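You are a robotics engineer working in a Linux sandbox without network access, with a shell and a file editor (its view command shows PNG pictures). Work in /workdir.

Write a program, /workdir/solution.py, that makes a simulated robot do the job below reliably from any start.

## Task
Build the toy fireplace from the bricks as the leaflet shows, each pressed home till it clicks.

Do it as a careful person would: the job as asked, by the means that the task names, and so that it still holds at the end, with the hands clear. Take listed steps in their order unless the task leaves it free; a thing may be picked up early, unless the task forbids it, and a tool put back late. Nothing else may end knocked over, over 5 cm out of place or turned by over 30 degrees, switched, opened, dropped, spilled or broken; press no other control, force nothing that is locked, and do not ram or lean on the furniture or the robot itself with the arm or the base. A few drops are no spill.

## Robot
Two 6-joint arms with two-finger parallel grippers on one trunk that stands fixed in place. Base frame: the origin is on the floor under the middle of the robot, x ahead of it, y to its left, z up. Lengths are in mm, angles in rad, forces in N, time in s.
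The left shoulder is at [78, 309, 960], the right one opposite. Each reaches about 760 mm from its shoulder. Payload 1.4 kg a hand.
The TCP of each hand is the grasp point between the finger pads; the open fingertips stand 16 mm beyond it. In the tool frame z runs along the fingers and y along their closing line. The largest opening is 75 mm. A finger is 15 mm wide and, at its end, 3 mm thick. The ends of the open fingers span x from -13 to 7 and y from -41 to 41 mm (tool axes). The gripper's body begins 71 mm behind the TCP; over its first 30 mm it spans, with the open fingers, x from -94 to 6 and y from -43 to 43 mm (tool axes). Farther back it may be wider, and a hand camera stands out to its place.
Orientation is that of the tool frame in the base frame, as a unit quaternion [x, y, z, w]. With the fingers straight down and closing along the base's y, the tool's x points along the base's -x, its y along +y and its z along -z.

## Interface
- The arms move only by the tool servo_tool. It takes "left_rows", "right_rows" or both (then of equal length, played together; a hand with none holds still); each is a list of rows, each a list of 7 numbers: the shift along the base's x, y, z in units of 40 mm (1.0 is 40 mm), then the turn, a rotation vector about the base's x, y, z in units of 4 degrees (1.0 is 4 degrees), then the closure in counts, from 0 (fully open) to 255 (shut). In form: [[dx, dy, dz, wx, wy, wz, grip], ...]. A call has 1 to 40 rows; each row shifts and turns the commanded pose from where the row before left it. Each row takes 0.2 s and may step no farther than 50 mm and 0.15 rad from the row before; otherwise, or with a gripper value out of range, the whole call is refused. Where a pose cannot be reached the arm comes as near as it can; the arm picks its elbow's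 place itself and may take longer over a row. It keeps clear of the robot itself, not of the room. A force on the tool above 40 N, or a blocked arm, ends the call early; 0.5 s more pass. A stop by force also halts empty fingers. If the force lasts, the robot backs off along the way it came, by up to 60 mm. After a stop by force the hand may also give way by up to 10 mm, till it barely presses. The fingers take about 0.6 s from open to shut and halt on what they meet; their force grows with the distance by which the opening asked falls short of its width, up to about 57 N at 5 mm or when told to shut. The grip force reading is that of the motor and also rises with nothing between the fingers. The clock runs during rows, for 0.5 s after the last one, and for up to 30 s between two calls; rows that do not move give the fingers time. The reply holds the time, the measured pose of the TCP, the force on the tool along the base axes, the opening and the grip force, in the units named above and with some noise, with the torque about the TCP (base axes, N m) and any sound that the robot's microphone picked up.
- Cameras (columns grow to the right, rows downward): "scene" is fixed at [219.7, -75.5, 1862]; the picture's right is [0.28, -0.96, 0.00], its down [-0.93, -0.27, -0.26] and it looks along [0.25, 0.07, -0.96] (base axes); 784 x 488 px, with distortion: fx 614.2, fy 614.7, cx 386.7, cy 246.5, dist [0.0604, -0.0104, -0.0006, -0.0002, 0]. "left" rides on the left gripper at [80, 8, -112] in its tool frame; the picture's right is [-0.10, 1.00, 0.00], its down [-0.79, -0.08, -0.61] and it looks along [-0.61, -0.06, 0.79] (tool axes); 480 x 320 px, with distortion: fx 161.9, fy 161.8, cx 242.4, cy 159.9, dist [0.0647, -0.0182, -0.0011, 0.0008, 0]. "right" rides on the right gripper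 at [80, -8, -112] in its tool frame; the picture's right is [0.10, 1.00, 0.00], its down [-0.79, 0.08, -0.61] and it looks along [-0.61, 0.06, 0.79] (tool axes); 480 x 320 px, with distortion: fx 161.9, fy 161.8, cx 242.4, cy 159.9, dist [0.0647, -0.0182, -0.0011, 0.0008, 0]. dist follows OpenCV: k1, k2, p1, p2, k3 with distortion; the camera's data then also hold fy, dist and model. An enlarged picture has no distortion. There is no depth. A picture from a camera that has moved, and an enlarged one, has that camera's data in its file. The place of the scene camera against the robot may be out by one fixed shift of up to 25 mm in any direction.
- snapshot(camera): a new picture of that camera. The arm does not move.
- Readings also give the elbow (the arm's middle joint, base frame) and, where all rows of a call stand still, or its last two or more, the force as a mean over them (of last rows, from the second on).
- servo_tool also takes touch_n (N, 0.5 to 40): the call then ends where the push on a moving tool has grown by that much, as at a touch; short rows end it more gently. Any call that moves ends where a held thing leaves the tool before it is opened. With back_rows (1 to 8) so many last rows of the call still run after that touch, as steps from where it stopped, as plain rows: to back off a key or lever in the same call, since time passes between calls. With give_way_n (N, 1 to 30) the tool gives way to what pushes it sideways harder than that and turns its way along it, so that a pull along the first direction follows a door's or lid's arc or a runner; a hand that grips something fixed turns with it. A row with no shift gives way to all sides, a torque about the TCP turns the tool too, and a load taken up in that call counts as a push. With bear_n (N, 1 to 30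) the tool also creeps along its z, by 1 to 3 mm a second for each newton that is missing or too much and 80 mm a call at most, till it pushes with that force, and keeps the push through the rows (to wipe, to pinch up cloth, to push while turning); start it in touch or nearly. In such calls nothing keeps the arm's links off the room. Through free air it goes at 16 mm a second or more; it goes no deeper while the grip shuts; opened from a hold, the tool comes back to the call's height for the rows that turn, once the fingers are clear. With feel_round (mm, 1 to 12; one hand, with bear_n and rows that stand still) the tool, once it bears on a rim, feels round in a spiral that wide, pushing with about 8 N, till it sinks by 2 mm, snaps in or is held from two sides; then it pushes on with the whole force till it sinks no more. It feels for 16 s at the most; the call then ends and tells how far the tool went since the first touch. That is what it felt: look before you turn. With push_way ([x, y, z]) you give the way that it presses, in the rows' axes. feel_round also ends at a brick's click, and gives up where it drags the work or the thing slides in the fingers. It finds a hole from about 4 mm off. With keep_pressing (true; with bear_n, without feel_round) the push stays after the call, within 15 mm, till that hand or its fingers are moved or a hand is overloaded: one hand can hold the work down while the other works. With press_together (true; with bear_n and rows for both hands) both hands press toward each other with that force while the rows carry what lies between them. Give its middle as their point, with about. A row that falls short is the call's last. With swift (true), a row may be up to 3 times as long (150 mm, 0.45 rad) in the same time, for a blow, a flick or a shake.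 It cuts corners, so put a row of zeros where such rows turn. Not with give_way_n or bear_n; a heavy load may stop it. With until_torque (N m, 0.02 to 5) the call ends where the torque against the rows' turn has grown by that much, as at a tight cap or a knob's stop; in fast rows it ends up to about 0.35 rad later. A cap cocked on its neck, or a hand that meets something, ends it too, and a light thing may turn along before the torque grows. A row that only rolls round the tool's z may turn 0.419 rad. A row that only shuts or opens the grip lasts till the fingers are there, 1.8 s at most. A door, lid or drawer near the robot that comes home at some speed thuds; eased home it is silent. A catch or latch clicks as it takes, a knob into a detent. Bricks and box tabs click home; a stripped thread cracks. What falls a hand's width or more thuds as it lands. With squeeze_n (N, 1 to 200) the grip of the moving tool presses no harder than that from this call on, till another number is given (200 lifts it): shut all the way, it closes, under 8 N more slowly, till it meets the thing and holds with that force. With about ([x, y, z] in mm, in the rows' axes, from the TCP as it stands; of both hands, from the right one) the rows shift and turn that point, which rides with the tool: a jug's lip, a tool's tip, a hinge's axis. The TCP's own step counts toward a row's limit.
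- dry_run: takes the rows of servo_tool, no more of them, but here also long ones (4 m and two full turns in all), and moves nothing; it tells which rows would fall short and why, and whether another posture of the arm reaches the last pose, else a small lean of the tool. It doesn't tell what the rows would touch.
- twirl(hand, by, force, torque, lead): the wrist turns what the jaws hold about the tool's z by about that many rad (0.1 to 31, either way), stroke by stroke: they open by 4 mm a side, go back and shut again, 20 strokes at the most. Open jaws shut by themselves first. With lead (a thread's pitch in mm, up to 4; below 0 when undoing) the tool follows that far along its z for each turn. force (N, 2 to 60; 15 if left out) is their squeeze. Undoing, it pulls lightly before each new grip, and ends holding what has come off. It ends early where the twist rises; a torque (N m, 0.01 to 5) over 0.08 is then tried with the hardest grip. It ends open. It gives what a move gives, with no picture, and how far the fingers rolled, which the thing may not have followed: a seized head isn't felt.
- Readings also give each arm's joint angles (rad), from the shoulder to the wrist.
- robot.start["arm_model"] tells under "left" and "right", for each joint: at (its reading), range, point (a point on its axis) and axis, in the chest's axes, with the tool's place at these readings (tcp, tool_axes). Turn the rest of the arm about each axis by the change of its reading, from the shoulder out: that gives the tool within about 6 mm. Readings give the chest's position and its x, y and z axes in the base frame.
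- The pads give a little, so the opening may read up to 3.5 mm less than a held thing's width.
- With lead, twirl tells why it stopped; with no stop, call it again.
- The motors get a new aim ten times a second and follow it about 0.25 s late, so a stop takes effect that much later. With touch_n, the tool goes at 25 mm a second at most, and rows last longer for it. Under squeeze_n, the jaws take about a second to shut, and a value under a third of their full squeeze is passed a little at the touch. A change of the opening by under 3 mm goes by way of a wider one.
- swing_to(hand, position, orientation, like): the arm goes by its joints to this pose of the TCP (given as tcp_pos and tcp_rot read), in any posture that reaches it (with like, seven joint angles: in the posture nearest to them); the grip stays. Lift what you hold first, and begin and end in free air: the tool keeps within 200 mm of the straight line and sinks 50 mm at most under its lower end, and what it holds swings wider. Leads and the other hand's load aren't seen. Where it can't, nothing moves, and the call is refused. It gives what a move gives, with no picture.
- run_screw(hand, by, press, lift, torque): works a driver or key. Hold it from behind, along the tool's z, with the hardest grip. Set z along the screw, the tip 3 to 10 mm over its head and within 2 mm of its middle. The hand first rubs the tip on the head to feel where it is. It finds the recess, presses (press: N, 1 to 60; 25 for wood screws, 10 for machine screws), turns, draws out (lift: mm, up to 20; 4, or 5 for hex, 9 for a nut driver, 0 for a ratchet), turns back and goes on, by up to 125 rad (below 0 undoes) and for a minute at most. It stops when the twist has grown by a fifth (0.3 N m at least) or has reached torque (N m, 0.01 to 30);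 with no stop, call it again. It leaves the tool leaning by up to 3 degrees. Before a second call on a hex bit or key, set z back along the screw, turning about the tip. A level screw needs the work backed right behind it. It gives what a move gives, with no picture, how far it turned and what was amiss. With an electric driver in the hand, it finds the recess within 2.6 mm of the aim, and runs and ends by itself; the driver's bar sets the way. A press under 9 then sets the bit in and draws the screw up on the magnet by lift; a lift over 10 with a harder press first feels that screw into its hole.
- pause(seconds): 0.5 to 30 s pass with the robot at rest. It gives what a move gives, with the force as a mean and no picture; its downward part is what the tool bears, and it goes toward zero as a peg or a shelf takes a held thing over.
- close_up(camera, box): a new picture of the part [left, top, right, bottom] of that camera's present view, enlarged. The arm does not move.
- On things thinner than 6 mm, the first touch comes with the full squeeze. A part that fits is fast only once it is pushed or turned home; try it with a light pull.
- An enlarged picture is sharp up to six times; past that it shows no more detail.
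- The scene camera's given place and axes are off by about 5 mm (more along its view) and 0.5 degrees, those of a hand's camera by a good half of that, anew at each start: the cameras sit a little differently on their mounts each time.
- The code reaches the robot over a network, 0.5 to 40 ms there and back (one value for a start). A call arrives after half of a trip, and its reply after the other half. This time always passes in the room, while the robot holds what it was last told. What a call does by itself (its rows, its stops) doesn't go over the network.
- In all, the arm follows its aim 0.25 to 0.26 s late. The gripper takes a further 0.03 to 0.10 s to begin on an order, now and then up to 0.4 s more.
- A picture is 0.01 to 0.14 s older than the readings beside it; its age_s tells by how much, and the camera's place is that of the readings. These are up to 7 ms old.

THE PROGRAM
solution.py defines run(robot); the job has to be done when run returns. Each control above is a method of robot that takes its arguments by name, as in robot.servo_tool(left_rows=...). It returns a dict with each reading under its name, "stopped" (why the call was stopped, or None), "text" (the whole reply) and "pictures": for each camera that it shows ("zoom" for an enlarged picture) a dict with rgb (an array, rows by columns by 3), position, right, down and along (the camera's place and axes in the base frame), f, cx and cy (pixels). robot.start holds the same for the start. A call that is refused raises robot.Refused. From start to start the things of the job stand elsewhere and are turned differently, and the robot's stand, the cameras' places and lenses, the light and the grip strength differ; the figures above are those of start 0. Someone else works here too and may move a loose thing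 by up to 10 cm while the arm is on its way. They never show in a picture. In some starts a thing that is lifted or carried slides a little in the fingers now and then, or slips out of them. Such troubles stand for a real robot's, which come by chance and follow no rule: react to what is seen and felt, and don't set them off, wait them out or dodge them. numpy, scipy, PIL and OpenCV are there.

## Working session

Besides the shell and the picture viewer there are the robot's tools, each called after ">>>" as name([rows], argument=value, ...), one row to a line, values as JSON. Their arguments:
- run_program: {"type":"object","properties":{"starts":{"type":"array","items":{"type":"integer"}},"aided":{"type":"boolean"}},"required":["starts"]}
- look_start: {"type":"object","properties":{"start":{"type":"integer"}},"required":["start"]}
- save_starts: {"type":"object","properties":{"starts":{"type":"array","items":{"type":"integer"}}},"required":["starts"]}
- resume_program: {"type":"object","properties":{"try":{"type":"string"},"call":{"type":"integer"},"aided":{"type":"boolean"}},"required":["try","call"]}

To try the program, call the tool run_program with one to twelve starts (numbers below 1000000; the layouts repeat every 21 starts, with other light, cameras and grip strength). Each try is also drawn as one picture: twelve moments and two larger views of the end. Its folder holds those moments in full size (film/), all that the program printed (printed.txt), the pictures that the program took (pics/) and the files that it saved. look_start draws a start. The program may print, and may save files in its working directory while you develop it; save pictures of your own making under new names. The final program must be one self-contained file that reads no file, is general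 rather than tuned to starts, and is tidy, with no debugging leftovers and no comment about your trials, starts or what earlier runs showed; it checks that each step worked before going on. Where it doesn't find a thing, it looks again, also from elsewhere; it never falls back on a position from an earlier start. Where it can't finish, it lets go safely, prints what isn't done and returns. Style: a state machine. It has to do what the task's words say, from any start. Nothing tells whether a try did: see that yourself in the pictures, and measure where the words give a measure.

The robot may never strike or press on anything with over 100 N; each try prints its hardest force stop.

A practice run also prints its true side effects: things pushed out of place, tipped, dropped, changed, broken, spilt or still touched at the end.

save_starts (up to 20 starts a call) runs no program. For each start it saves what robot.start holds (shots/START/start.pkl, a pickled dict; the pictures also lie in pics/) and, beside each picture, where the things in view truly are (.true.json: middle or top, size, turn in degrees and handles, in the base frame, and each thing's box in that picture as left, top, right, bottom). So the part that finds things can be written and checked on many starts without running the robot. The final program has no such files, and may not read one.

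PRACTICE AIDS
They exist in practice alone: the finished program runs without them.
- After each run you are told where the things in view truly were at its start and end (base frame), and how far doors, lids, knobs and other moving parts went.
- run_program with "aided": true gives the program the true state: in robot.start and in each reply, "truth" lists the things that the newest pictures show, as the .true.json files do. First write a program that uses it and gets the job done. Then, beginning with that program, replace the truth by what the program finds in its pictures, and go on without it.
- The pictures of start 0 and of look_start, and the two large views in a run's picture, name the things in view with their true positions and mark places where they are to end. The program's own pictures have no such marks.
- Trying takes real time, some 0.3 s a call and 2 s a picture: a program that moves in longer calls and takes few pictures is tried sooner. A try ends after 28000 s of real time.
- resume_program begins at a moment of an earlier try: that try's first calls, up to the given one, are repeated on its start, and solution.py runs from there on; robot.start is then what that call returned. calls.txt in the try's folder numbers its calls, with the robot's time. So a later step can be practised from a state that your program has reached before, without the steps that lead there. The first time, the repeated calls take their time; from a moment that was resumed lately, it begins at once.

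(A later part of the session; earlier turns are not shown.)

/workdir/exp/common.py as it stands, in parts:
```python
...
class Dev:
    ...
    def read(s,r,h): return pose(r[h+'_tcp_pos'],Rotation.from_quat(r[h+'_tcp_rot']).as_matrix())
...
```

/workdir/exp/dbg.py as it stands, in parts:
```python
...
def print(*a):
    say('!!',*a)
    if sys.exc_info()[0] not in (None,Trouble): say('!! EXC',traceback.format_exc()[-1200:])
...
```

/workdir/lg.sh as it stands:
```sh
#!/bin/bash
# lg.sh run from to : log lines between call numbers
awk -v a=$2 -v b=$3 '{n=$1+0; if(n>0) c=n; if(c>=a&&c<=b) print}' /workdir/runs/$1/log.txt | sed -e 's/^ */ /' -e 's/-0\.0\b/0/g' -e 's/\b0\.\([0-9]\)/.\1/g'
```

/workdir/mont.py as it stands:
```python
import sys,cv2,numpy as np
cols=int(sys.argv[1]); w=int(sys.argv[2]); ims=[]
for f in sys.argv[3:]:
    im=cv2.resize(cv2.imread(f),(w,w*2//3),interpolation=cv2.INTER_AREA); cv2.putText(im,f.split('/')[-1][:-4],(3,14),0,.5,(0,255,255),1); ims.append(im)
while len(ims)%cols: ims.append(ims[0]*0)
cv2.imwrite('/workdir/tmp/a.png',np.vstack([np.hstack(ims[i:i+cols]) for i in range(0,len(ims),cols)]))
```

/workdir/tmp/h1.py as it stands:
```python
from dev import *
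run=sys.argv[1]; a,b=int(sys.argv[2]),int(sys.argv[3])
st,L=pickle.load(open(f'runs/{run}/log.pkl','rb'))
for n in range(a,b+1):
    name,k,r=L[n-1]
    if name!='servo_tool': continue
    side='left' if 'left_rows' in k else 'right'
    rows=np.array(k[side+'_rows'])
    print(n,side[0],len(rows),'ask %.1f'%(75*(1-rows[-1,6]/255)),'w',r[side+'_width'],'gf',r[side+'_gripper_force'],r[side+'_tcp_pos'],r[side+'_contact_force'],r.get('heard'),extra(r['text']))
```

```bash
cd /workdir && ./lg.sh 030_start47 725 800 | cut -c1-220; ls runs/030_start37 | head -20; ls runs/030_start37 | grep -E '07[23]'
```

```text
 726 sight [.77] [-.3 -.5 .2 -.1 -.1 -.1] z -1.9
 728 PICK -> SET_DOWN
 730 hand [.84] [-1.3 .0 .3 .1 -1.6 .1] w 14.5
 734 sight [.77] [-.5 -.8 29.5 -.3 1.5 0] z -.4
 734 SET_DOWN -> CHOOSE
 734 CHOOSE -> PICK
 ===== 18 yellow round brick right spin 0 tilt 0 [-1.5 .0 9.5] [521 -100 120] GOAL
 736 sight [.79] [-3.2 -3.0 33.8 .0 .1 -.2] z -.4
 738 sight [.79] [-.8 1.6 15.5 .2 .0 0] z .5
 740 sight [.76] [0 -.7 2.1 -.1 .0 -.1] z .0
 742 sight [.77] [.2 1.0 -2.1 0 .0 .2] z .8
 744 sight [.77] [.3 -.3 -.9 -.3 0 .2] z .8
 746 PICK -> CARRY
 748 hand [.75] [.9 .2 -2.8 .2 .4 -.2] w 14.1
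 749 model [.84] [459.9 -208.1 744.1] 174.6
 752 gauge [.83 .81] [.49 .06 11.17] [.1 -.3 -.3] F 0 [459.9 -207.1 743.8] 174.8 H [.9 .2 -2.8 .2 .5 -.2]
 752 CARRY -> SEAT
 754 gauge [.83 .81] [-.49 -.67 6.86] [-.1 0 -.2] F 2 [460.1 -207.7 743.9] 174.7 H [.9 .2 -2.7 .2 .6 -.2]
 756 gauge [.83 .80] [-.35 -.70 2.65] [-.2 .1 0] F 4 [459.7 -208.4 743.5] 174.9 H [.9 .2 -2.8 .3 .6 -.2]
 757 push 18 []
 758 gauge [.83 .77 .79] [-.44 -.36 2.02] [-.6 0 .1] F 10 [459.7 -208.1 742.7] 174.9 H [1.2 .3 -3.4 .3 .7 -.2]
 759 rock 18 []
 760 gauge [.83 .79 .81] [-.51 -.29 1.82] [-.2 .1 -.1] F 9 [459.5 -208.1 742.9] 174.9 H [1.3 .3 -3.6 .2 .8 -.2]
 763 SEAT -> CHECK
 764 gauge [.81 .41 .52] False [-.1 0 0] F 1 [459.5 -208.1 742.9] 174.9
 764 CHECK -> None
 !! CHECK: the yellow round brick is not seen at its place
 766 RECOVER -> PRESS
 768 gauge [.82 .24 .50] False [-.1 0 0] F 1 [459.5 -208.1 742.9] 174.9
 768 PRESS -> None
 !! PRESS: the yellow round brick is not seen at its place
 770 RECOVER -> PRESS
 772 gauge [.85 .33 .45] False [0 0 .0] F 1 [459.5 -208.1 742.9] 174.9
 772 PRESS -> None
 !! PRESS: the yellow round brick is not seen at its place
 774 RECOVER -> PRESS
 776 gauge [.78 .32 .49] False [.0 -.1 -.1] F -1 [459.5 -208.1 742.9] 174.9
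 776 PRESS -> None
 !! PRESS: the yellow round brick is not seen at its place
 778 RECOVER -> RETAKE
 780 model [.83] [459.7 -207.4 744.6] 174.6
 782 model [.84] [459.9 -207.0 743.7] 174.8
 786 gauge [.33 .54 .54] False [-.1 0 .0] F -1 [459.9 -207.0 743.7] 174.8 H [.0 .0 .0 .0 .0 .0]
 786 RETAKE -> None
 !! RETAKE: the yellow round brick is not seen at its place
 789 RECOVER -> PRESS
 791 gauge [.81 .18 .36] False [0 .0 -.1] F 1 [459.9 -207.0 743.7] 174.8
 791 PRESS -> None
 !! PRESS: the yellow round brick is not seen at its place
 793 RECOVER -> PRESS
 795 gauge [.81 .44 .63] [-.10 -3.94 .32] [.4 -1.9 .1] F -0 [460.7 -207.2 744.1] 174.6
 797 gauge [.79 .40 .58] [-.07 -4.47 .78] [-.6 -2.5 -.2] F 0 [460.5 -206.0 744.1] 174.8
 799 gauge [.80 .38 .62] [-.25 -4.96 1.23] [-.9 -3.5 -.1] F 1 [460.4 -206.6 744.1] 174.8
0078_sight.jpg
0080_sight.jpg
0082_sight.jpg
0086_hand.jpg
0090_sight.jpg
0092_model.jpg
0094_model.jpg
0096_model.jpg
0102_model.jpg
0104_sight.jpg
0106_sight.jpg
0109_sight.jpg
0111_sight.jpg
0113_sight.jpg
0115_sight.jpg
0117_sight.jpg
0121_hand.jpg
0122_model.jpg
0125_gauge.jpg
0127_gauge.jpg
0720_gauge.jpg
0722_gauge.jpg
0724_gauge.jpg
0726_gauge.jpg
0728_gauge.jpg
0730_gauge.jpg
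0734_gauge.jpg
0738_gauge.jpg
```

```bash
cd /workdir && for r in runs/0{19,20,21,26,30}_start*; do n=$(basename $r); awk -v n=$n '/===== .* yellow round.*GOAL/{f=1; printf "\n%s %s\n", n, $0; next} /=====/{f=0} f && /gauge|push|rock|nudge/{print}' $r/log.txt; done | sed -e 's/^ */ /' -e 's/-0\.0\b/0/g' -e 's/\b0\.\([0-9]\)/.\1/g' > tmp/yel.txt; wc -l tmp/yel.txt; grep -E "=====|push|rock" tmp/yel.txt | awk '/=====/{printf "\n%s %s %s spin %s tilt %s %s %s %s: ", $1,$3,$7,$9,$11,$12,$13,$14; next}{printf "%s%s ", $2, $4}' | cut -c1-170
```

```text
721 tmp/yel.txt

019_start1 16 right spin 0 tilt 0 [-1.5 .0 9.5]: push['click'] 
019_start1 17 right spin 0 tilt -10 [-1.5 .0 10.7]: push['click'] 
019_start10 17 right spin 0 tilt 0 [-1.5 .0 9.5]: push['click'] 
019_start10 18 right spin 0 tilt 0 [-1.5 .0 9.5]: push['click'] 
019_start11 17 right spin 0 tilt 0 [-1.5 .0 9.5]: push['click'] 
019_start11 18 right spin 0 tilt -10 [-1.5 .0 10.7]: push['click'] 
019_start12 17 right spin 0 tilt 0 [-1.5 .0 9.5]: push['click'] 
019_start12 18 right spin 0 tilt 0 [-1.5 .0 9.5]: push['click'] 
019_start17 16 right spin 0 tilt 0 [-1.5 .0 9.5]: 
019_start17 18 right spin 0 tilt 0 [-1.5 .0 9.5]: push['click'] 
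019_start18 17 left spin 0 tilt 0 [-1.5 .0 9.5]: push['click'] 
019_start18 18 left spin 0 tilt 0 [-1.5 .0 9.5]: push['click'] 
019_start4 17 right spin 0 tilt 0 [-1.5 .0 9.5]: push['click'] 
019_start4 18 left spin 0 tilt 0 [-1.5 .0 9.5]: push['click'] 
019_start5 17 right spin 0 tilt 20 [-1.5 .0 11.9]: 
020_start14 16 right spin 0 tilt -10 [-1.5 .0 10.7]: 
020_start14 17 right spin 0 tilt 0 [-1.5 .0 9.5]: push['click'] 
020_start15 16 right spin 0 tilt 0 [-1.5 .0 9.5]: push['click'] 
020_start15 18 left spin 0 tilt -10 [-1.5 .0 10.7]: push['click'] 
020_start17 16 right spin 0 tilt -10 [-1.5 .0 10.7]: 
020_start17 17 right spin 0 tilt 0 [-1.5 .0 9.5]: push['click'] 
020_start19 16 left spin 0 tilt -20 [-1.5 .0 11.9]: 
020_start19 17 left spin 0 tilt -10 [-1.5 .0 10.7]: push['click'] 
020_start3 16 right spin 0 tilt -10 [-1.5 .0 10.7]: 
020_start3 17 right spin 0 tilt 0 [-1.5 .0 9.5]: 
020_start5 16 right spin 0 tilt -20 [-1.5 .0 11.9]: 
020_start5 18 right spin 0 tilt 0 [-1.5 .0 9.5]: push[] 
020_start7 16 left spin 0 tilt 0 [-1.5 .0 9.5]: push['click'] 
020_start7 18 left spin 0 tilt -10 [-1.5 .0 10.7]: 
021_start26 17 right spin 0 tilt 20 [-1.5 .0 11.9]: push['click'] 
021_start26 18 right spin 0 tilt 0 [-1.5 .0 9.5]: push['click'] 
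021_start38 16 right spin 0 tilt 0 [-1.5 .0 9.5]: push[] push[] push['click'] 
021_start38 18 right spin 0 tilt 0 [-1.5 .0 9.5]: 
021_start6 17 right spin 0 tilt 0 [-1.5 .0 9.5]: push['click'] 
021_start6 18 right spin 0 tilt 0 [-1.5 .0 9.5]: push['click'] 
021_start8 17 left spin 0 tilt 0 [-1.5 .0 9.5]: push['click'] 
021_start8 18 left spin 0 tilt 0 [-1.5 .0 9.5]: push['click'] 
026_start22 17 right spin 0 tilt 0 [-1.5 .0 9.5]: push['click'] 
026_start22 18 right spin 0 tilt 0 [-1.5 .0 9.5]: push['click'] 
026_start23 16 right spin 0 tilt 0 [-1.5 .0 9.5]: push['click'] 
026_start23 18 right spin 0 tilt 0 [-1.5 .0 9.5]: push['click'] 
026_start24 16 right spin 0 tilt -10 [-1.5 .0 10.7]: push['click'] 
026_start24 17 right spin 0 tilt 0 [-1.5 .0 9.5]: push['click'] 
026_start27 17 right spin 0 tilt 0 [-1.5 .0 9.5]: push['click'] 
026_start27 18 right spin 0 tilt 0 [-1.5 .0 9.5]: push[] push['click'] 
026_start28 17 left spin 0 tilt 0 [-1.5 .0 9.5]: push['click'] 
026_start28 18 left spin 0 tilt 0 [-1.5 .0 9.5]: push['click'] 
026_start31 16 right spin 0 tilt 0 [-1.5 .0 9.5]: push['click'] 
026_start31 18 right spin 0 tilt 0 [-1.5 .0 9.5]: push['click'] 
030_start20 16 right spin 0 tilt 0 [-1.5 .0 9.5]: push['click'] 
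030_start20 17 right spin 0 tilt 0 [-1.5 .0 9.5]: push['click'] 
030_start32 16 right spin 0 tilt 0 [-1.5 .0 9.5]: push['click'] 
030_start32 18 right spin 0 tilt -10 [-1.5 .0 10.7]: push['click'] 
030_start33 17 right spin 0 tilt 0 [-1.5 .0 9.5]: 
030_start33 18 right spin 0 tilt 0 [-1.5 .0 9.5]: push['click'] 
030_start34 17 right spin 0 tilt 0 [-1.5 .0 9.5]: push['click'] 
030_start34 18 left spin 0 tilt 0 [-1.5 .0 9.5]: push['click'] 
030_start35 16 right spin 0 tilt 0 [-1.5 .0 9.5]: push['click'] 
030_start35 17 left spin 0 tilt 0 [-1.5 .0 9.5]: push['click'] 
030_start36 16 left spin 0 tilt -20 [-1.5 .0 11.9]: push['click'] 
030_start36 17 right spin 0 tilt 0 [-1.5 .0 9.5]: push[] push[] push['click'] 
030_start37 16 right spin 0 tilt -20 [-1.5 .0 11.9]: push['click'] 
030_start37 17 right spin 0 tilt 0 [-1.5 .0 9.5]: push[] push[] rock[] 
030_start39 17 left spin 0 tilt 0 [-1.5 .0 9.5]: push['click'] 
030_start39 18 left spin 0 tilt 0 [-1.5 .0 9.5]: push['click'] 
030_start40 16 left spin 0 tilt 0 [-1.5 .0 9.5]: push['click'] 
030_start40 18 left spin 0 tilt -10 [-1.5 .0 10.7]: push['click'] 
030_start42 17 right spin 0 tilt 0 [-1.5 .0 9.5]: push['click'] 
030_start42 18 right spin 0 tilt 0 [-1.5 .0 9.5]: push['click'] 
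030_start47 17 right spin 0 tilt 20 [-1.5 .0 11.9]: push['click'] 
030_start47 18 right spin 0 tilt 0 [-1.5 .0 9.5]: push[] rock[] push[] 
```

```bash
cd /workdir && ./py mont.py 3 520 runs/030_start37/07{22,30,34}_gauge.jpg runs/030_start47/07{56,60,64}_gauge.jpg && ./py tmp/h1.py 030_start37 720 735 | cut -c1-260;  ./py tmp/h1.py 030_start47 755 765 | cut -c1-260
```

```text
721 r 7 ask 0.0 w 14.6 gf 55.6 [526.4, -186.1, 835.1] [3.8, 0.8, 5.4] None []
723 r 13 ask 0.0 w 14.6 gf 56.5 [526.4, -186.5, 833.8] [2.5, 0.1, 10.3] None []
725 r 17 ask 0.0 w 14.6 gf 56.0 [526.5, -186.7, 834.4] [3.5, 1.0, 7.0] None []
727 r 13 ask 0.0 w 14.6 gf 56.2 [527.1, -188.5, 833.7] [2.9, 0.7, 10.5] None []
729 r 25 ask 0.0 w 14.6 gf 55.5 [527.3, -188.9, 833.7] [2.6, 2.0, 11.0] None []
731 r 3 ask 0.0 w 14.6 gf 56.5 [527.7, -189.2, 834.8] [-0.9, 0.5, 4.1] None []
732 r 3 ask 24.4 w 24.3 gf 0.0 [527.2, -189.5, 832.8] [-3.9, -0.9, 0.8] None []
733 r 8 ask 24.4 w 24.3 gf 0.0 [528.4, -188.6, 877.7] [-0.5, 0.2, -1.8] None []
735 r 3 ask 24.4 w 24.3 gf 0.1 [528.5, -188.6, 877.8] [-0.4, -0.4, -1.2] None []
755 r 7 ask 0.0 w 14.1 gf 59.0 [401.8, -198.9, 840.6] [1.8, 0.6, 3.7] None []
757 r 13 ask 0.0 w 14.1 gf 59.0 [402.0, -198.9, 839.6] [1.0, -0.5, 10.1] None []
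759 r 25 ask 0.0 w 14.1 gf 58.6 [402.0, -198.4, 839.5] [-1.7, -0.2, 9.2] None []
761 r 3 ask 0.0 w 14.1 gf 58.7 [403.2, -197.6, 841.2] [-3.1, -0.7, 0.6] None []
762 r 3 ask 24.4 w 24.1 gf 0.1 [401.8, -197.9, 840.0] [2.5, 0.0, -1.0] None []
763 r 9 ask 24.4 w 24.1 gf 0.0 [403.7, -197.6, 906.5] [2.2, -0.2, 0.6] None []
765 r 3 ask 24.4 w 24.1 gf 0.1 [403.7, -197.6, 906.5] [2.4, -0.2, 0.0] None []
```

View /workdir/tmp/a.png

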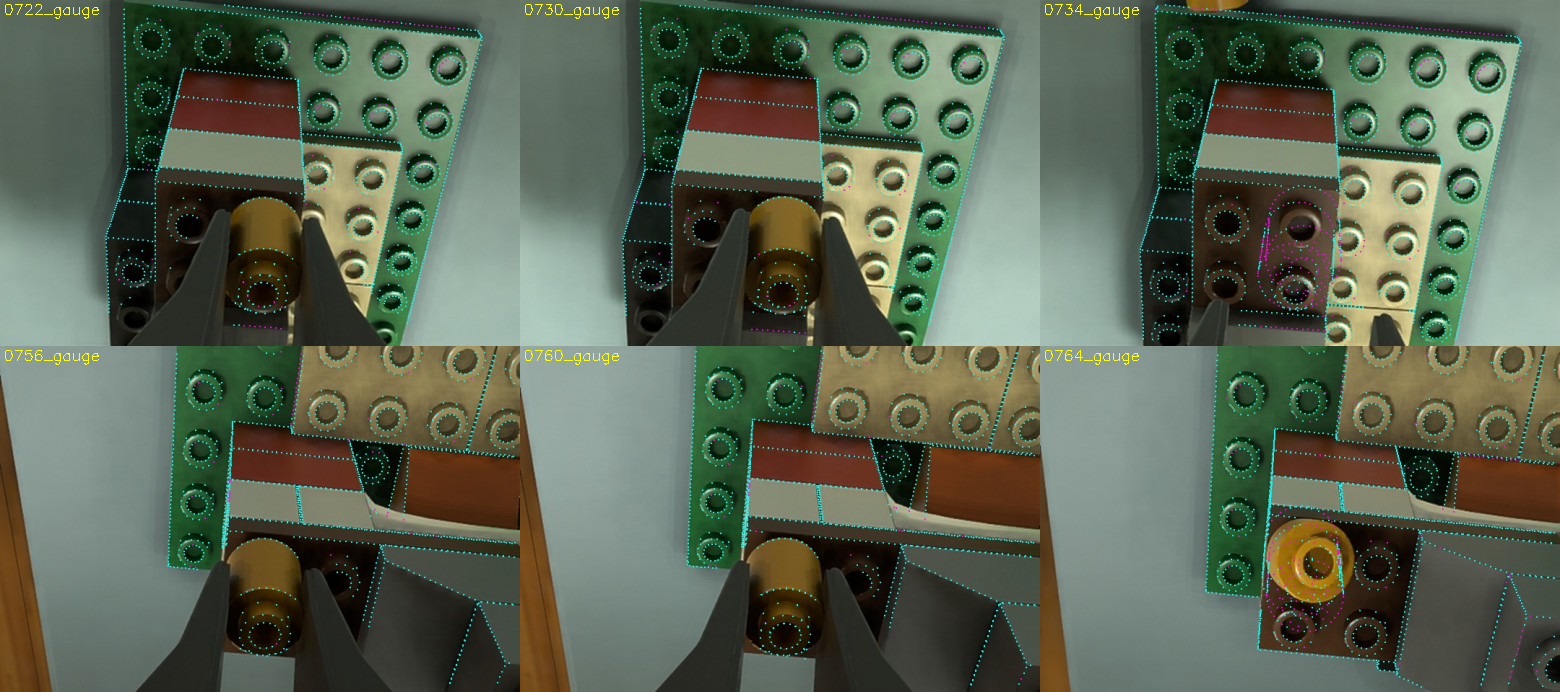

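```bash
cd /workdir; awk '/^030|^026/{f=1} /^0(19|20|21)/{f=0} f' tmp/yel.txt | sed -e 's/\[[0-9. -]*7[0-9][0-9]\.[0-9]\] [-0-9.]*//' | cut -c1-130 | awk '/=====/{n=0} {a[n++]=$0; print}' | grep -v "^ *$" | awk '/=====/{print $1,$3,$7,$11; next} {print}' | grep -vE "gauge.*\] \[[-0-9. ]* (1[0-9]|9)\.[0-9]+\] \[" | head -190
```

```text
(no output)
```

```bash
cd /workdir && cat src/b_shapes.py | sed -n 1,152p
```

```text
# ---------------------------------------------------------------- the bricks and the leaflet

PITCH, BRICK, PLATE = 16.0, 19.2, 6.4
STUD_RADIUS, STUD_BORE, STUD_HEIGHT = 4.65, 2.9, 4.25
SEAM, WALL, TUBE_RADIUS = 0.2, 2.8, 6.5


def prism(profile, half_width):
    return np.array([(x, y, z) for y in (-half_width, half_width) for x, z in profile], float)


def line_samples(a, b, spacing=1.2):
    count = max(2, int(norm(b - a) / spacing))
    along = (np.arange(count)[:, None] + 0.5) / count
    return np.c_[a + along * (b - a), np.tile(unit(b - a), (count, 1))]


def ring_samples(centre, radius, count):
    a = (np.arange(count) + 0.5) * 2 * np.pi / count
    return np.c_[centre + radius * np.c_[np.cos(a), np.sin(a), 0 * a], -np.sin(a), np.cos(a), 0 * a]


class Solid:
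    """A convex body."""

    def __init__(self, corners, planes=None):
        self.corners = np.asarray(corners, float)
        self.planes = np.unique(ConvexHull(corners).equations.round(6), axis=0) if planes is None else planes

    def moved(self, T):
        return Solid(carry(T, self.corners), self.planes @ inv(T))

    def gap(self, points):
        return (points @ self.planes[:, :3].T + self.planes[:, 3]).max(-1)

    def hides(self, points, margin):
        """Which of the points it hides from an eye at the origin, when grown by the margin."""
        rate = points @ self.planes[:, :3].T
        rate[np.abs(rate) < 1e-9] = 1e-9
        t = (margin - self.planes[:, 3]) / rate
        return np.where(rate < 0, t, 0).max(1) < np.minimum(np.where(rate > 0, t, 1).min(1), 1)


class Shape:
    """A kind of brick. Its origin is the middle of its underside; x runs along it, and down a slope."""

    def __init__(self, name, colour, nx, ny, height, form="box", seam=SEAM):
        self.name, self.colour, self.height, self.form = name, np.array(colour), height, form
        self.half = a, b = np.array([nx, ny]) * PITCH / 2 - seam
        count = {"slope": 1, "round": 24}.get(form, 4 if nx == ny else 2)
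        self.period = 2 * np.pi / count
        self.twins = np.array([turn(z=k * self.period) for k in range(count)])
        cells = [((i - (nx - 1) / 2) * PITCH, (j - (ny - 1) / 2) * PITCH, height)
                 for i in range(nx) for j in range(ny)]
        self.sockets = 2 * ny if form == "arch" else nx * ny
        self.studs = np.array([c for c in cells if form != "slope" or c[0] < 0])
        if form == "round":
            edges = [ring_samples((0, 0, z), a, 40) for z in (0, height)]
            self.solids = [Solid(np.vstack(edges)[::2, :3])]
        else:
            profile = [(-a, 0), (a, 0), (a, height), (-a, height)]
            parts = [profile]
            if form == "slope":
                profile = [(-a, 0), (a, 0), (a, PLATE), (-SEAM, height), (-a, height)]
                parts = [profile]
            elif form == "arch":
                leg, crown = a - PITCH + 2 * SEAM, height - PLATE
                profile = [(leg, 0), (a, 0), (a, height), (-a, height), (-a, 0), (-leg, 0)]
                parts = [[(s * leg, 0), (s * a, 0), (s * a, height), (s * leg, height)] for s in (-1, 1)]
                parts.append([(-a, crown), (a, crown), (a, height), (-a, height)])
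            self.solids = [Solid(prism(part, b)) for part in parts]
            c, n = prism(profile, b), len(profile)
            edges = [line_samples(c[i], c[i + n]) for i in range(n)]
            edges += [line_samples(c[i + k], c[(i + 1) % n + k]) for i in range(n - (form == "arch")) for k in (0, n)]
        outline = sum(map(len, edges))
        for stud in self.studs:
            top = stud + UP * STUD_HEIGHT
            edges += [ring_samples(top, STUD_RADIUS, 16), ring_samples(top, STUD_BORE, 16),
                      ring_samples(stud, STUD_RADIUS, 8)]
        self.edges = np.vstack(edges)
        self.edges[:, 2] = np.maximum(self.edges[:, 2], seam)
        self.on_stud = np.arange(len(self.edges)) >= outline
        self.underside = self.hollow(nx, ny)
        self.corners = np.vstack([s.corners for s in self.solids])
        self.radius = norm(self.corners[:, :2]).max()
        self.middle = UP * (height + STUD_HEIGHT / 2) / 2
        self.hull = Solid(self.edges[ConvexHull(self.edges[:, :3]).vertices, :3])
        self.skin = self.edges[::2, :3]

    def hollow(self, nx, ny):
        """The edges that show from below only: the inner rim of the walls, and the tubes."""
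        if self.form == "round":
            return ring_samples(0 * UP, STUD_RADIUS, 24)
        rim = np.array([(1, 1, 0), (1, -1, 0), (-1, -1, 0), (-1, 1, 0)]) * np.r_[self.half - WALL, 0]
        edges = [line_samples(rim[k - 1], rim[k]) for k in range(4)]
        for x, y in itertools.product(np.arange(1, nx) - nx / 2, np.arange(1, ny) - ny / 2):
            edges += [ring_samples((x * PITCH, y * PITCH, 0), radius, 20) for radius in (STUD_RADIUS, TUBE_RADIUS)]
        edges = np.vstack(edges)
        return edges[np.min([solid.gap(edges[:, :3]) for solid in self.solids], 0) < 0.1]


def alone(shape):
    return [(shape, np.eye(4))]


# A colour is a tint (red, green, blue) and a brightness, as logarithms against those of the table.
GREY, IVORY = (0.07, -0.02, -0.05, -0.05), (0.1, -0.02, -0.08, 0.36)
BASE = Shape("green base plate", (-0.3, 0.6, -0.3, -0.8), 10, 6, PLATE)
BLACK = Shape("black 1x4 brick", (0.1, -0.01, -0.09, -1.1), 4, 1, BRICK, seam=0.35)
FLAME = Shape("orange sloped brick", (0.85, 0.07, -0.92, -0.15), 2, 2, BRICK, "slope")
HEARTH = Shape("beige 2x3 plate", (0.26, 0.04, -0.3, 0.09), 3, 2, PLATE)
RED = Shape("red 2x2 brick", (0.92, -0.38, -0.54, -0.48), 2, 2, BRICK)
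ARCH = Shape("white arch", IVORY, 6, 2, BRICK, "arch")
WHITE = Shape("white 1x2 brick", IVORY, 2, 1, BRICK)
MANTEL = Shape("brown 2x4 plate", (0.43, -0.03, -0.4, -0.78), 4, 2, PLATE)
HOOD = Shape("grey sloped brick", GREY, 2, 2, BRICK, "slope")
CHIMNEY = Shape("grey 2x2 brick", GREY, 2, 2, BRICK)
CANDLE = Shape("yellow round brick", (0.76, 0.37, -1.13, -0.17), 1, 1, BRICK, "round", seam=0.3)


class Goal:
    """A brick's place on the base plate, by the column and the row (from the back) of its middle."""

    def __init__(self, shape, column, row, height=0.0, yaw=0):
        self.shape = shape
        self.place = shift((column - 4.5) * PITCH, (2.5 - row) * PITCH, PLATE + height) @ turn(z=yaw * DEG)


SHELF = 3 * BRICK + PLATE
LEAFLET = (
    (Goal(BLACK, 4.5, 0),),
    (Goal(BLACK, 4.5, 0, BRICK),),
    (Goal(FLAME, 4.5, 1.5, yaw=-90),),
    (Goal(HEARTH, 3, 3.5), Goal(HEARTH, 6, 3.5)),
    (Goal(RED, 1.5, 1.5), Goal(RED, 7.5, 1.5)),
    (Goal(RED, 1.5, 1.5, BRICK), Goal(RED, 7.5, 1.5, BRICK)),
    (Goal(ARCH, 4.5, 1.5, 2 * BRICK), Goal(WHITE, 1, 1.5, 2 * BRICK, 90), Goal(WHITE, 8, 1.5, 2 * BRICK, 90)),
    (Goal(MANTEL, 2.5, 1.5, 3 * BRICK), Goal(MANTEL, 6.5, 1.5, 3 * BRICK)),
    (Goal(HOOD, 3.5, 1.5, SHELF, 180), Goal(HOOD, 5.5, 1.5, SHELF)),
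    (Goal(CHIMNEY, 4.5, 1.5, SHELF + BRICK), Goal(CANDLE, 1, 2, SHELF), Goal(CANDLE, 8, 2, SHELF)),
)
GOALS = [goal for step in LEAFLET for goal in step]
KINDS = list(dict.fromkeys(goal.shape for goal in GOALS))


def parts_of(built):
    return alone(BASE) + [(goal.shape, goal.place) for goal in built]


def skin_of(parts):
    return np.vstack([np.zeros((0, 3))] + [carry(place, shape.skin) for shape, place in parts])
```

```bash
cd /workdir && cat > tmp/y1.py <<'E'
import re,sys,glob
for r in sorted(glob.glob('runs/0[23][016]_start*')):
    if r[5:8] not in sys.argv[1:]: continue
    L=open(r+'/log.txt').read().split('\n'); f=0
    for l in L:
        if '=====' in l:
            f='yellow' in l and 'GOAL' in l
            if f: print('\n'+r[5:], end=' ')
            continue
        if not f: continue
        b=re.findall(r'\[[^\]]*\]',l)
        w=l.split()
        if len(w)<2: continue
        z=lambda s: re.sub(r'\b0\.','.',s)
        if w[1]=='sight': last=z(b[1]).split()[:3], w[-1]
        if w[1]=='hand': print('S',' '.join(last[0])+']','z',last[1],'H',' '.join(z(b[1]).split()[:3])+']', 'w',w[-1],end='\n     ')
        if w[1]=='gauge' and 'False' not in l:
            if float(b[1][1:-1].split()[2])<9: print(z(b[1]), 'F'+w[w.index('F')+1], end=' ')
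        if w[1] in('push','rock'): print(w[1].upper()+('!' if 'click' in l else ''),end=' ')
        if w[1]=='nudge': print('NUDGE',end=' ')
        if '-> CHECK' in l: print('| ',end='')
E
./py tmp/y1.py 026 030
```

```text
026_start22 S [.5 -.2 .2] z 2.0 H [-.5 .1 -.2] w 14.3
     [-.07 .23 7.74] F1 [.51 .26 4.15] F4 NUDGE [-.37 .03 1.32] F2 PUSH! | [-1.38 -.13 3.50] F0 
026_start22 S [-.4 -1.2 1.5] z 0.1 H [.7 .1 -1.0] w 14.3
     [-.83 -.56 6.41] F0 [-1.81 -2.79 2.62] F3 NUDGE [.09 -.05 1.07] F2 PUSH! | [.36 .87 2.52] F-1 
026_start23 Traceback (most recent call last):
  File "/workdir/tmp/y1.py", line 15, in <module>
    if w[1]=='sight': last=z(b[1]).split()[:3], w[-1]
                             ~^^^
IndexError: list index out of range
```

```bash
cd /workdir && sed -i "s/last=z(b\[1\])/last=z(b[-1])/; s/z(b\[1\]).split()\[:3\])+'\]', 'w'/z(b[-1]).split()[:3])+']', 'w'/" tmp/y1.py && ./py tmp/y1.py 026 030; grep -n "STEADY\|LEAD_IN" src/*.py | head -5; sed -n 1,175p src/c_vision.py
```

```text
026_start22 S [.5 -.2 .2] z 2.0 H [-.5 .1 -.2] w 14.3
     [-.07 .23 7.74] F1 [.51 .26 4.15] F4 NUDGE [-.37 .03 1.32] F2 PUSH! | [-1.38 -.13 3.50] F0 
026_start22 S [-.4 -1.2 1.5] z 0.1 H [.7 .1 -1.0] w 14.3
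     [-.83 -.56 6.41] F0 [-1.81 -2.79 2.62] F3 NUDGE [.09 -.05 1.07] F2 PUSH! | [.36 .87 2.52] F-1 
026_start23 S [.8 1.2 -.4] z 0.1 H [-.5 .1 .2] w 14.4
     [-.08 .25 7.61] F1 [-.08 -.16 2.10] F4 PUSH! | [.32 .28 .88] F0 
026_start23 S [-.7 .3 -1.6] z 1.1 H [.9 -.0 1.4] w 14.5
     [1.46 -1.12 6.24] F1 [.09 1.59 7.53] F0 [.23 .41 6.24] F1 [.00 -.03 2.26] F3 PUSH! | [.25 .11 -.67] F-1 
026_start24 S [.8 .5 -.5] z 1.4 H [-.7 -.0 .5] w 14.2
     [.86 -.56 5.81] F-0 [.74 -.20 4.07] F5 NUDGE [-.17 .33 1.09] F1 PUSH! | [-.67 .22 2.21] F-1 
026_start24 S [-.4 1.1 -.2] z 1.6 H [.5 -.1 .1] w 14.3
     [-.29 -1.40 6.02] F1 [-.31 -.07 5.29] F-1 [-.06 .45 2.37] F2 PUSH! | [-.05 .42 -.37] F-1 
026_start27 S [1.0 -.5 .4] z 0.4 H [-.3 .1 -.1] w 14.3
     [1.58 .11 7.32] F1 [1.66 -.27 6.63] F1 [.94 .13 6.27] F0 [-.16 -.19 2.82] F3 PUSH! | [.14 -.05 .33] F1 
026_start27 S [.4 .4 -1.1] z 0.8 H [-.3 -.1 .9] w 14.5
     [1.58 -.22 5.58] F1 [.54 .35 6.76] F0 [.09 -.26 3.06] F2 PUSH [.24 -.24 2.64] F8 NUDGE [.25 -1.70 4.07] F3 NUDGE [.12 .21 1.85] F3 PUSH! | [-.24 .08 .30] F-2 
026_start28 S [-1.0 -.3 -.0] z 0.9 H [2.1 -.1 .4] w 14.3
     [-1.65 .67 6.20] F-1 [-1.01 1.63 6.94] F-1 [-.03 -.07 6.03] F-0 [.90 -2.12 3.65] F5 NUDGE [.97 .25 3.95] F4 NUDGE [-.18 -.14 1.67] F1 PUSH! | [-.65 -.03 1.40] F1 
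026_start28 S [-.2 .9 .8] z -0.0 H [-.0 -.0 -.7] w 14.0
     [-.06 .47 6.28] F0 [.15 -.09 2.09] F4 PUSH! | [-.06 .25 .95] F1 
026_start31 S [-.6 .0 .5] z 1.1 H [-.1 .0 -.6] w 14.1
     [-.20 -.19 4.91] F0 [.00 .37 2.40] F3 PUSH! | [-.66 .31 1.41] F-2 
026_start31 S [.2 .0 -.5] z -0.4 H [-.0 .2 .6] w 14.2
     [.13 -.37 7.35] F0 [1.12 1.27 3.50] F4 NUDGE [.26 .32 .57] F1 PUSH! | [-.48 -.08 1.45] F-1 
030_start20 S [-.8 1.2 .1] z 0.3 H [.8 .0 -.0] w 14.3
     [-.20 1.12 6.70] F-0 [.69 -.63 3.74] F5 NUDGE [-.18 -.01 .29] F2 PUSH! | [-1.14 -.30 2.74] F-1 
030_start20 S [-.6 1.6 -.2] z 0.5 H [.6 -.1 -.0] w 14.2
     [-1.44 -.48 5.76] F-1 [-1.09 -1.36 6.21] F-0 [-.97 .40 5.38] F-1 [-1.25 1.02 3.96] F4 NUDGE [.17 -.04 1.46] F3 PUSH! | [1.11 .29 2.64] F0 
030_start32 S [-.8 -.4 .9] z -0.3 H [.7 .1 -1.0] w 14.3
     [.20 .96 4.79] F-1 [-.62 -.37 4.49] F5 NUDGE [.03 -.13 .78] F0 PUSH! | [.53 -.47 1.71] F-2 
030_start32 S [1.1 .7 -1.1] z -1.4 H [-.9 -.0 1.1] w 14.7
     [-.50 .21 6.90] F0 [-.20 -.07 3.20] F3 PUSH! | [.14 .22 -.65] F-0 
030_start33 S [.6 .1 -.1] z 1.0 H [-.3 -.0 -.1] w 14.1
     [-1.15 -.55 6.45] F1 [-1.07 -.45 4.50] F5 NUDGE [-.73 -.44 4.37] F6 NUDGE [-.01 -.16 .28] F3 | [.36 -.22 .98] F-1 
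030_start33 S [.9 -.1 -1.0] z 1.3 H [-.6 .0 1.0] w 14.3
     [-.79 -.33 6.77] F-0 [.05 -.04 2.93] F2 PUSH! | [-.24 -.04 .65] F-0 
030_start34 S [.2 .1 .2] z -0.2 H [-.1 .1 .1] w 14.3
     [-.72 -.43 7.25] F1 [-.64 -.42 4.07] F3 NUDGE [-.07 -.03 .57] F0 PUSH! | [.46 -.04 1.20] F-1 
030_start34 S [.8 -1.1 .1] z 1.3 H [-.5 -.1 -.3] w 14.3
     [-.39 .97 6.33] F1 [.15 -.06 2.23] F4 PUSH! | [-.07 -1.01 2.33] F-0 
030_start35 S [-.6 -1.0 1.2] z 0.4 H [.2 .1 -1.5] w 14.4
     [-.29 .80 5.69] F1 [.25 .33 1.76] F2 PUSH! | [-.54 .25 1.07] F-2 
030_start35 S [.4 -1.0 1.1] z -0.2 H [.8 -.0 2.1] w 14.3
     [-1.45 .65 8.77] F-0 [-1.90 .31 8.42] F1 [-.08 1.78 5.11] F-1 [-1.41 -1.66 8.68] F-0 [-.02 .02 2.80] F4 PUSH! | [-.02 -.02 .08] F-2 
030_start36 S [-.0 -1.4 -.5] z 1.3 H [-.0 .0 .8] w 13.9
     [.18 .16 4.47] F-1 [.16 -.08 3.56] F2 PUSH! | [.05 -.10 .39] F0 
030_start36 S [-.6 .1 .3] z 1.9 H [.7 .0 -.4] w 14.5
     [.32 -.63 7.49] F1 [.76 -1.30 4.37] F3 NUDGE [.72 -1.20 4.38] F2 NUDGE [.52 -1.03 4.35] F6 PUSH [-.17 -.29 2.58] F7 NUDGE [.27 .35 2.36] F6 PUSH [.38 .19 2.40] F7 NUDGE [-2.76 -2.56 2.43] F2 NUDGE [-.56 .58 .52] F2 PUSH! | [.66 -1.05 2.77] F-1 
030_start37 S [-1.2 .4 1.3] z 1.3 H [.9 -.0 1.2] w 14.5
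     [1.07 -1.13 6.46] F1 [.84 .49 6.84] F1 [.22 -.09 2.49] F4 PUSH! | [.18 -.03 1.26] F-1 
030_start37 S [-.6 -1.4 .2] z 2.9 H [1.6 .1 .1] w 14.6
     [.35 -1.16 7.14] F0 [.50 .11 3.25] F5 PUSH [.28 .09 2.82] F10 NUDGE [.80 -.21 2.42] F7 PUSH [.60 -.27 1.90] F10 ROCK [.62 -.22 1.71] F11 | 
030_start39 S [.6 .1 .9] z 0.0 H [-.4 .0 -1.0] w 14.1
     [-.71 -1.03 6.94] F-0 [-.14 -.27 2.97] F2 PUSH! | [-.36 -.82 2.13] F-2 
030_start39 S [-.1 -.4 .1] z 0.4 H [.3 -.0 -.2] w 14.3
     [-1.24 -.78 6.75] F1 [.46 -.24 6.58] F-1 [.12 -.15 3.16] F0 PUSH! | [-.14 -.74 1.89] F0 
030_start40 S [.5 .4 .6] z 1.6 H [1.0 -.1 -1.3] w 14.1
     [.64 .16 6.54] F1 [-.49 -.27 1.29] F1 PUSH! | [.16 .13 .57] F-1 
030_start40 S [.4 .2 -.9] z 0.2 H [-.2 -.0 1.0] w 14.2
     [-.13 -.36 5.77] F0 [-.13 -.05 2.67] F2 PUSH! | [-.35 .11 1.36] F-1 
030_start42 S [.6 .7 .6] z 0.5 H [-.3 .0 -.5] w 14.6
     [-.33 .37 7.23] F2 [-.11 .05 1.89] F4 PUSH! | [-.17 -.81 1.69] F-1 
030_start42 S [.5 -.2 .6] z -0.3 H [-.9 .1 -.7] w 14.3
     [-1.01 -.80 7.27] F1 [.07 .07 2.37] F2 PUSH! | [-.10 -1.04 2.42] F-2 
030_start47 S [-.7 -1.0 -.0] z 0.3 H [.6 .2 .3] w 14.5
     [-.87 .67 7.16] F-0 [-.24 .44 1.69] F4 PUSH! | [.07 -.40 .56] F-1 
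030_start47 S [.3 -.3 -.9] z 0.8 H [.9 .2 -2.8] w 14.1
     [-.49 -.67 6.86] F2 [-.35 -.70 2.65] F4 PUSH [-.44 -.36 2.02] F10 ROCK [-.51 -.29 1.82] F9 | [-.10 -3.94 .32] F-0 [-.07 -4.47 .78] F0 [-.25 -4.96 1.23] F1 [.15 -4.36 2.44] F5 NUDGE [.05 -2.35 .28] F0 PUSH src/c_vision.py:5:STEADY = np.array([0.7, 0.7, 0.7, 0.01, 0.01, 0.01])
src/f_plan.py:4:LEAD_IN = 3.2
src/f_plan.py:162:        tool, options = shift(z=LEAD_IN * (goal.shape is HEARTH)) @ goal.place @ twin @ grasp.tool, []
src/f_plan.py:178:    tool = shift(z=LEAD_IN) @ move.target @ inv(move.held)
src/g_builder.py:31:        lined_up = bell(aside, 0.25) * bell(height - np.clip(height, 0, SUNK if pushed else LEAD_IN), 0.3)

# ---------------------------------------------------------------- fitting models to pictures

# How far a pose may stray from its guess: along and about each axis (mm, rad).
STEADY = np.array([0.7, 0.7, 0.7, 0.01, 0.01, 0.01])
LOOSE = np.array([8, 8, 8, 0.2, 0.2, 0.2])


class Picture:
    """An enlarged picture, which has no distortion."""

    def __init__(self, data):
        self.rgb = np.ascontiguousarray(data["rgb"])
        self.f, self.centre = float(data["f"]), np.array([data["cx"], data["cy"]]) - 0.5
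        self.lens = np.array([[self.f, 0, self.centre[0]], [0, self.f, self.centre[1]], [0, 0, 1]])
        self.size = np.array(self.rgb.shape[1::-1])
        axes = Rotation.from_matrix(np.c_[data["right"], data["down"], data["along"]]).as_matrix()
        self.read = pose(data["position"], axes)
        self.soft = cv2.GaussianBlur(self.rgb.astype(np.float32), (0, 0), 0.7) + 20
        self._maps = None

    def shrunk(self, scale):
        rgb = cv2.resize(self.rgb, None, fx=scale, fy=scale, interpolation=cv2.INTER_AREA)
        (cx, cy), (right, down, along, position) = (self.centre + 0.5) * scale, self.read[:3].T
        return Picture(dict(rgb=rgb, f=self.f * scale, cx=cx, cy=cy, right=right, down=down, along=along, position=position))

    def edge_maps(self):
        """For eight directions of the normal, how plain an edge each pixel has."""
        if self._maps is None:
            dx, dy = (cv2.Sobel(np.log(self.soft), cv2.CV_32F, *way) / 8 for way in ((1, 0), (0, 1)))
            xx, yy, xy = (dx * dx).mean(2), (dy * dy).mean(2), (dx * dy).mean(2)
            power = xx + yy + 1e-12
            plain = power / (power + 0.022 ** 2)
            maps = [plain * np.clip(((xx - yy) * np.cos(a) + 2 * xy * np.sin(a)) / power, -0.2, 1)
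                    for a in np.arange(8, dtype=np.float32) * np.float32(np.pi / 4)]
            self._maps = np.array([cv2.GaussianBlur(m, (0, 0), 1.0) for m in maps])
            self._maps[:, [0, -1]] = self._maps[:, :, [0, -1]] = 0
        return self._maps

    def project(self, points):
        return self.centre + self.f * points[..., :2] / np.maximum(points[..., 2:], 1)

    def rays(self, pixels):
        flat = (np.asarray(pixels, float) - self.centre) / self.f
        return np.concatenate([flat, np.ones_like(flat[..., :1])], -1)

    def shows(self, pixels, border=2):
        return ((pixels > border) & (pixels < self.size - 1 - border)).all(-1)

    def slopes(self, pixels, normals, offsets):
        """The strength of an edge across each normal, at each offset along it."""
        along = normals[:, ::-1] * (-1, 1)
        change = level = 0
        for side, way in itertools.product((-1.3, 0, 1.3), (-1, 1)):
            at = (pixels + side * along)[:, None] + (offsets + way * 0.75)[None, :, None] * normals[:, None]
            value = cv2.remap(self.soft, at.astype(np.float32), None, cv2.INTER_LINEAR, borderMode=cv2.BORDER_REPLICATE)
            change, level = change + way * value / 3, level + value / 6
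        return norm(change / level.mean(1, keepdims=True)) / np.sqrt(3)


class Outline:
    """Points on the edges of a body that a picture should show; T takes the body's frame to the camera's."""

    def __init__(self, picture, edges, owner=None, on_stud=None):
        self.picture, self.points, self.tangents, self.owner = picture, edges[:, :3], edges[:, 3:], owner
        self.on_stud = np.zeros(len(edges), bool) if on_stud is None else on_stud

    def __len__(self):
        return len(self.points)

    def drawn(self, T):
        """The edge points in the camera's frame, their pixels, and the edges' normals in the picture."""
        seen = carry(T, self.points)
        pixels = self.picture.project(seen)
        along = unit(self.picture.project(seen + 0.1 * self.tangents @ T[:3, :3].T) - pixels)
        return seen, pixels, along[:, ::-1] * (-1, 1)

    def match(self, pixels, normals, reach):
        """For each point, the offset of the likeliest edge along its normal, and how plain that edge is."""
        step = 0.5 if reach < 4 else 1.0
        offsets = np.arange(-np.ceil(reach) - step, np.ceil(reach) + 1.5 * step, step)
        s = self.picture.slopes(pixels, normals, offsets)
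        before, here, after = s[:, :-2], s[:, 1:-1], s[:, 2:]
        plain = here ** 2 / (here ** 2 + 0.03 ** 2) * ((here >= before) & (here > after))
        best = (plain * np.sqrt(here) * np.exp(-(offsets[1:-1] / reach) ** 2)).argmax(1)
        pick = np.arange(len(s)), best
        bend = np.minimum(before[pick] - 2 * here[pick] + after[pick], -1e-9)
        return offsets[1:-1][best] + step * np.clip((before[pick] - after[pick]) / (2 * bend), -0.5, 0.5), plain[pick]

    def support(self, T):
        """For each point, from 0 to 1, how well the picture bears it out."""
        _, pixels, normals = self.drawn(T)
        offset, plain = self.match(pixels, normals, 2)
        return plain * np.exp(-0.5 * (offset / 1.0) ** 2)

    def refine(self, T, reaches, spread, prior=None):
        """Draws the edges onto the picture's. The spread (mm, rad) ties the pose to the prior."""
        prior = T if prior is None else prior
        stiffness = np.diag(1 / np.asarray(spread, float) ** 2)
        for reach in reaches:
            seen, pixels, normals = self.drawn(T)
            offset, plain = self.match(pixels, normals, reach)
            pull = np.c_[normals, -dot(normals, seen[:, :2]) / seen[:, 2]] * (self.picture.f / seen[:, 2:])
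            pull = pull @ T[:3, :3]
            J = np.c_[pull, np.cross(self.points, pull)]
            strayed, change = to_twist(inv(prior) @ T), np.zeros(6)
            for scale in (reach / 2, reach / 3, reach / 4):
                scale = max(scale, 0.6)
                weight = plain / (1 + ((offset - J @ change) / scale) ** 2) / (3 * scale) ** 2
                self.information = J.T @ (J * weight[:, None]) + stiffness
                change = np.linalg.solve(self.information, J.T @ (weight * offset) - stiffness @ strayed)
            T = T @ from_twist(change)
        return T

    def search(self, *grid, **options):
        return [T for _, T in self.rank(*grid, **options)]

    def rank(self, T, span, step, turns=(0,), axes=(0, 1, 5), count=1):
        """The best scores and poses on a grid of shifts along two axes and turns about a third (as in a twist)."""
        maps = self.picture.edge_maps()
        grid = np.arange(-int(span / step), int(span / step) + 1) * step
        shifts = np.stack(np.meshgrid(grid, grid, indexing="ij"), -1).reshape(-1, 2).astype(np.float32)
        chosen = np.concatenate([group[np.linspace(0, len(group) - 1, min(len(group), 170)).astype(int)]
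                                 for group in (np.flatnonzero(self.on_stud), np.flatnonzero(~self.on_stud))])
        found = []
        for angle in turns:
            spun = from_twist(np.eye(6)[axes[2]] * angle)
            seen, _, normals = (values[chosen] for values in self.drawn(T @ spun))
            ways = np.round(np.arctan2(normals[:, 1], normals[:, 0]) / np.pi * len(maps)).astype(int) % len(maps)
            moved = seen.astype(np.float32) + (shifts @ T[:3, list(axes[:2])].T.astype(np.float32))[:, None]
            u, v = np.clip(self.picture.project(moved) + 0.5, 0, self.picture.size - 1).astype(int).T
            score = maps[ways[:, None], v, u].mean(0)
            peaks = np.flatnonzero(score >= cv2.dilate(score.reshape(len(grid), -1), np.ones((5, 5))).ravel())
            for k in peaks[np.argsort(-score[peaks])[:count]]:
                found.append((score[k], T @ pose(shifts[k] @ np.eye(3)[list(axes[:2])]) @ spun))
        return sorted(found, key=lambda item: -item[0])[:count]


def edges_toward(shape, eye):
    """The edges of a brick that depend on where it is seen from."""
    sides = np.outer((-1, 1), unit(np.cross(eye, UP)))
    edges = [shape.underside] * int(eye[2] < 0)
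    if shape.form == "round":
        edges += [line_samples(foot, foot + UP * shape.height, 0.8) for foot in sides * shape.half[0]]
    if unit(eye)[2] < 0.3:
        edges += [line_samples(foot, foot + UP * STUD_HEIGHT) for side in sides for foot in shape.studs + side * STUD_RADIUS]
    return edges


def trace(picture, parts, T, screens=(), margin=1.5):
    """The outline of rigidly joined bricks, (shape, place) each; T takes their frame to the camera's."""
    eye = inv(T)[:3, 3]
    edges, owner, on_stud = [], [], []
    for index, (shape, place) in enumerate(parts):
        own = np.vstack([shape.edges] + edges_toward(shape, carry(inv(place), eye)))
        flags = np.r_[shape.on_stud, np.zeros(len(own) - len(shape.edges), bool)]
        edges.append(np.c_[carry(place, own[:, :3]), own[:, 3:] @ place[:3, :3].T])
        owner.append(np.full(len(own), index))
        on_stud.append(flags)
    edges, owner, on_stud = np.vstack(edges), np.concatenate(owner), np.concatenate(on_stud)
    seen = carry(T, edges[:, :3])
    keep = np.flatnonzero((seen[:, 2] > 20) & picture.shows(picture.project(seen), 4))
    bodies = [(solid.moved(T @ place), -0.12) for shape, place in parts for solid in shape.solids]
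    for solid, grown in [(screen, margin) for screen in screens] + bodies:
        keep = keep[~solid.hides(seen[keep], grown)]
    studs = np.vstack([carry(place, shape.studs) for shape, place in parts])
    keep = keep[~behind_studs(edges[keep, :3], eye, studs)]
    return Outline(picture, edges[keep], owner[keep], on_stud[keep])


def behind_studs(points, eye, studs):
    hidden = np.zeros(len(points), bool)
    for level in np.unique(studs[:, 2].round(1)):
        row, rays = studs[np.abs(studs[:, 2] - level) < 0.1], eye - points
        ends = (level + np.array([0, STUD_HEIGHT - 0.2]) - points[:, 2:]) / (rays[:, 2:] + 1e-9)
```

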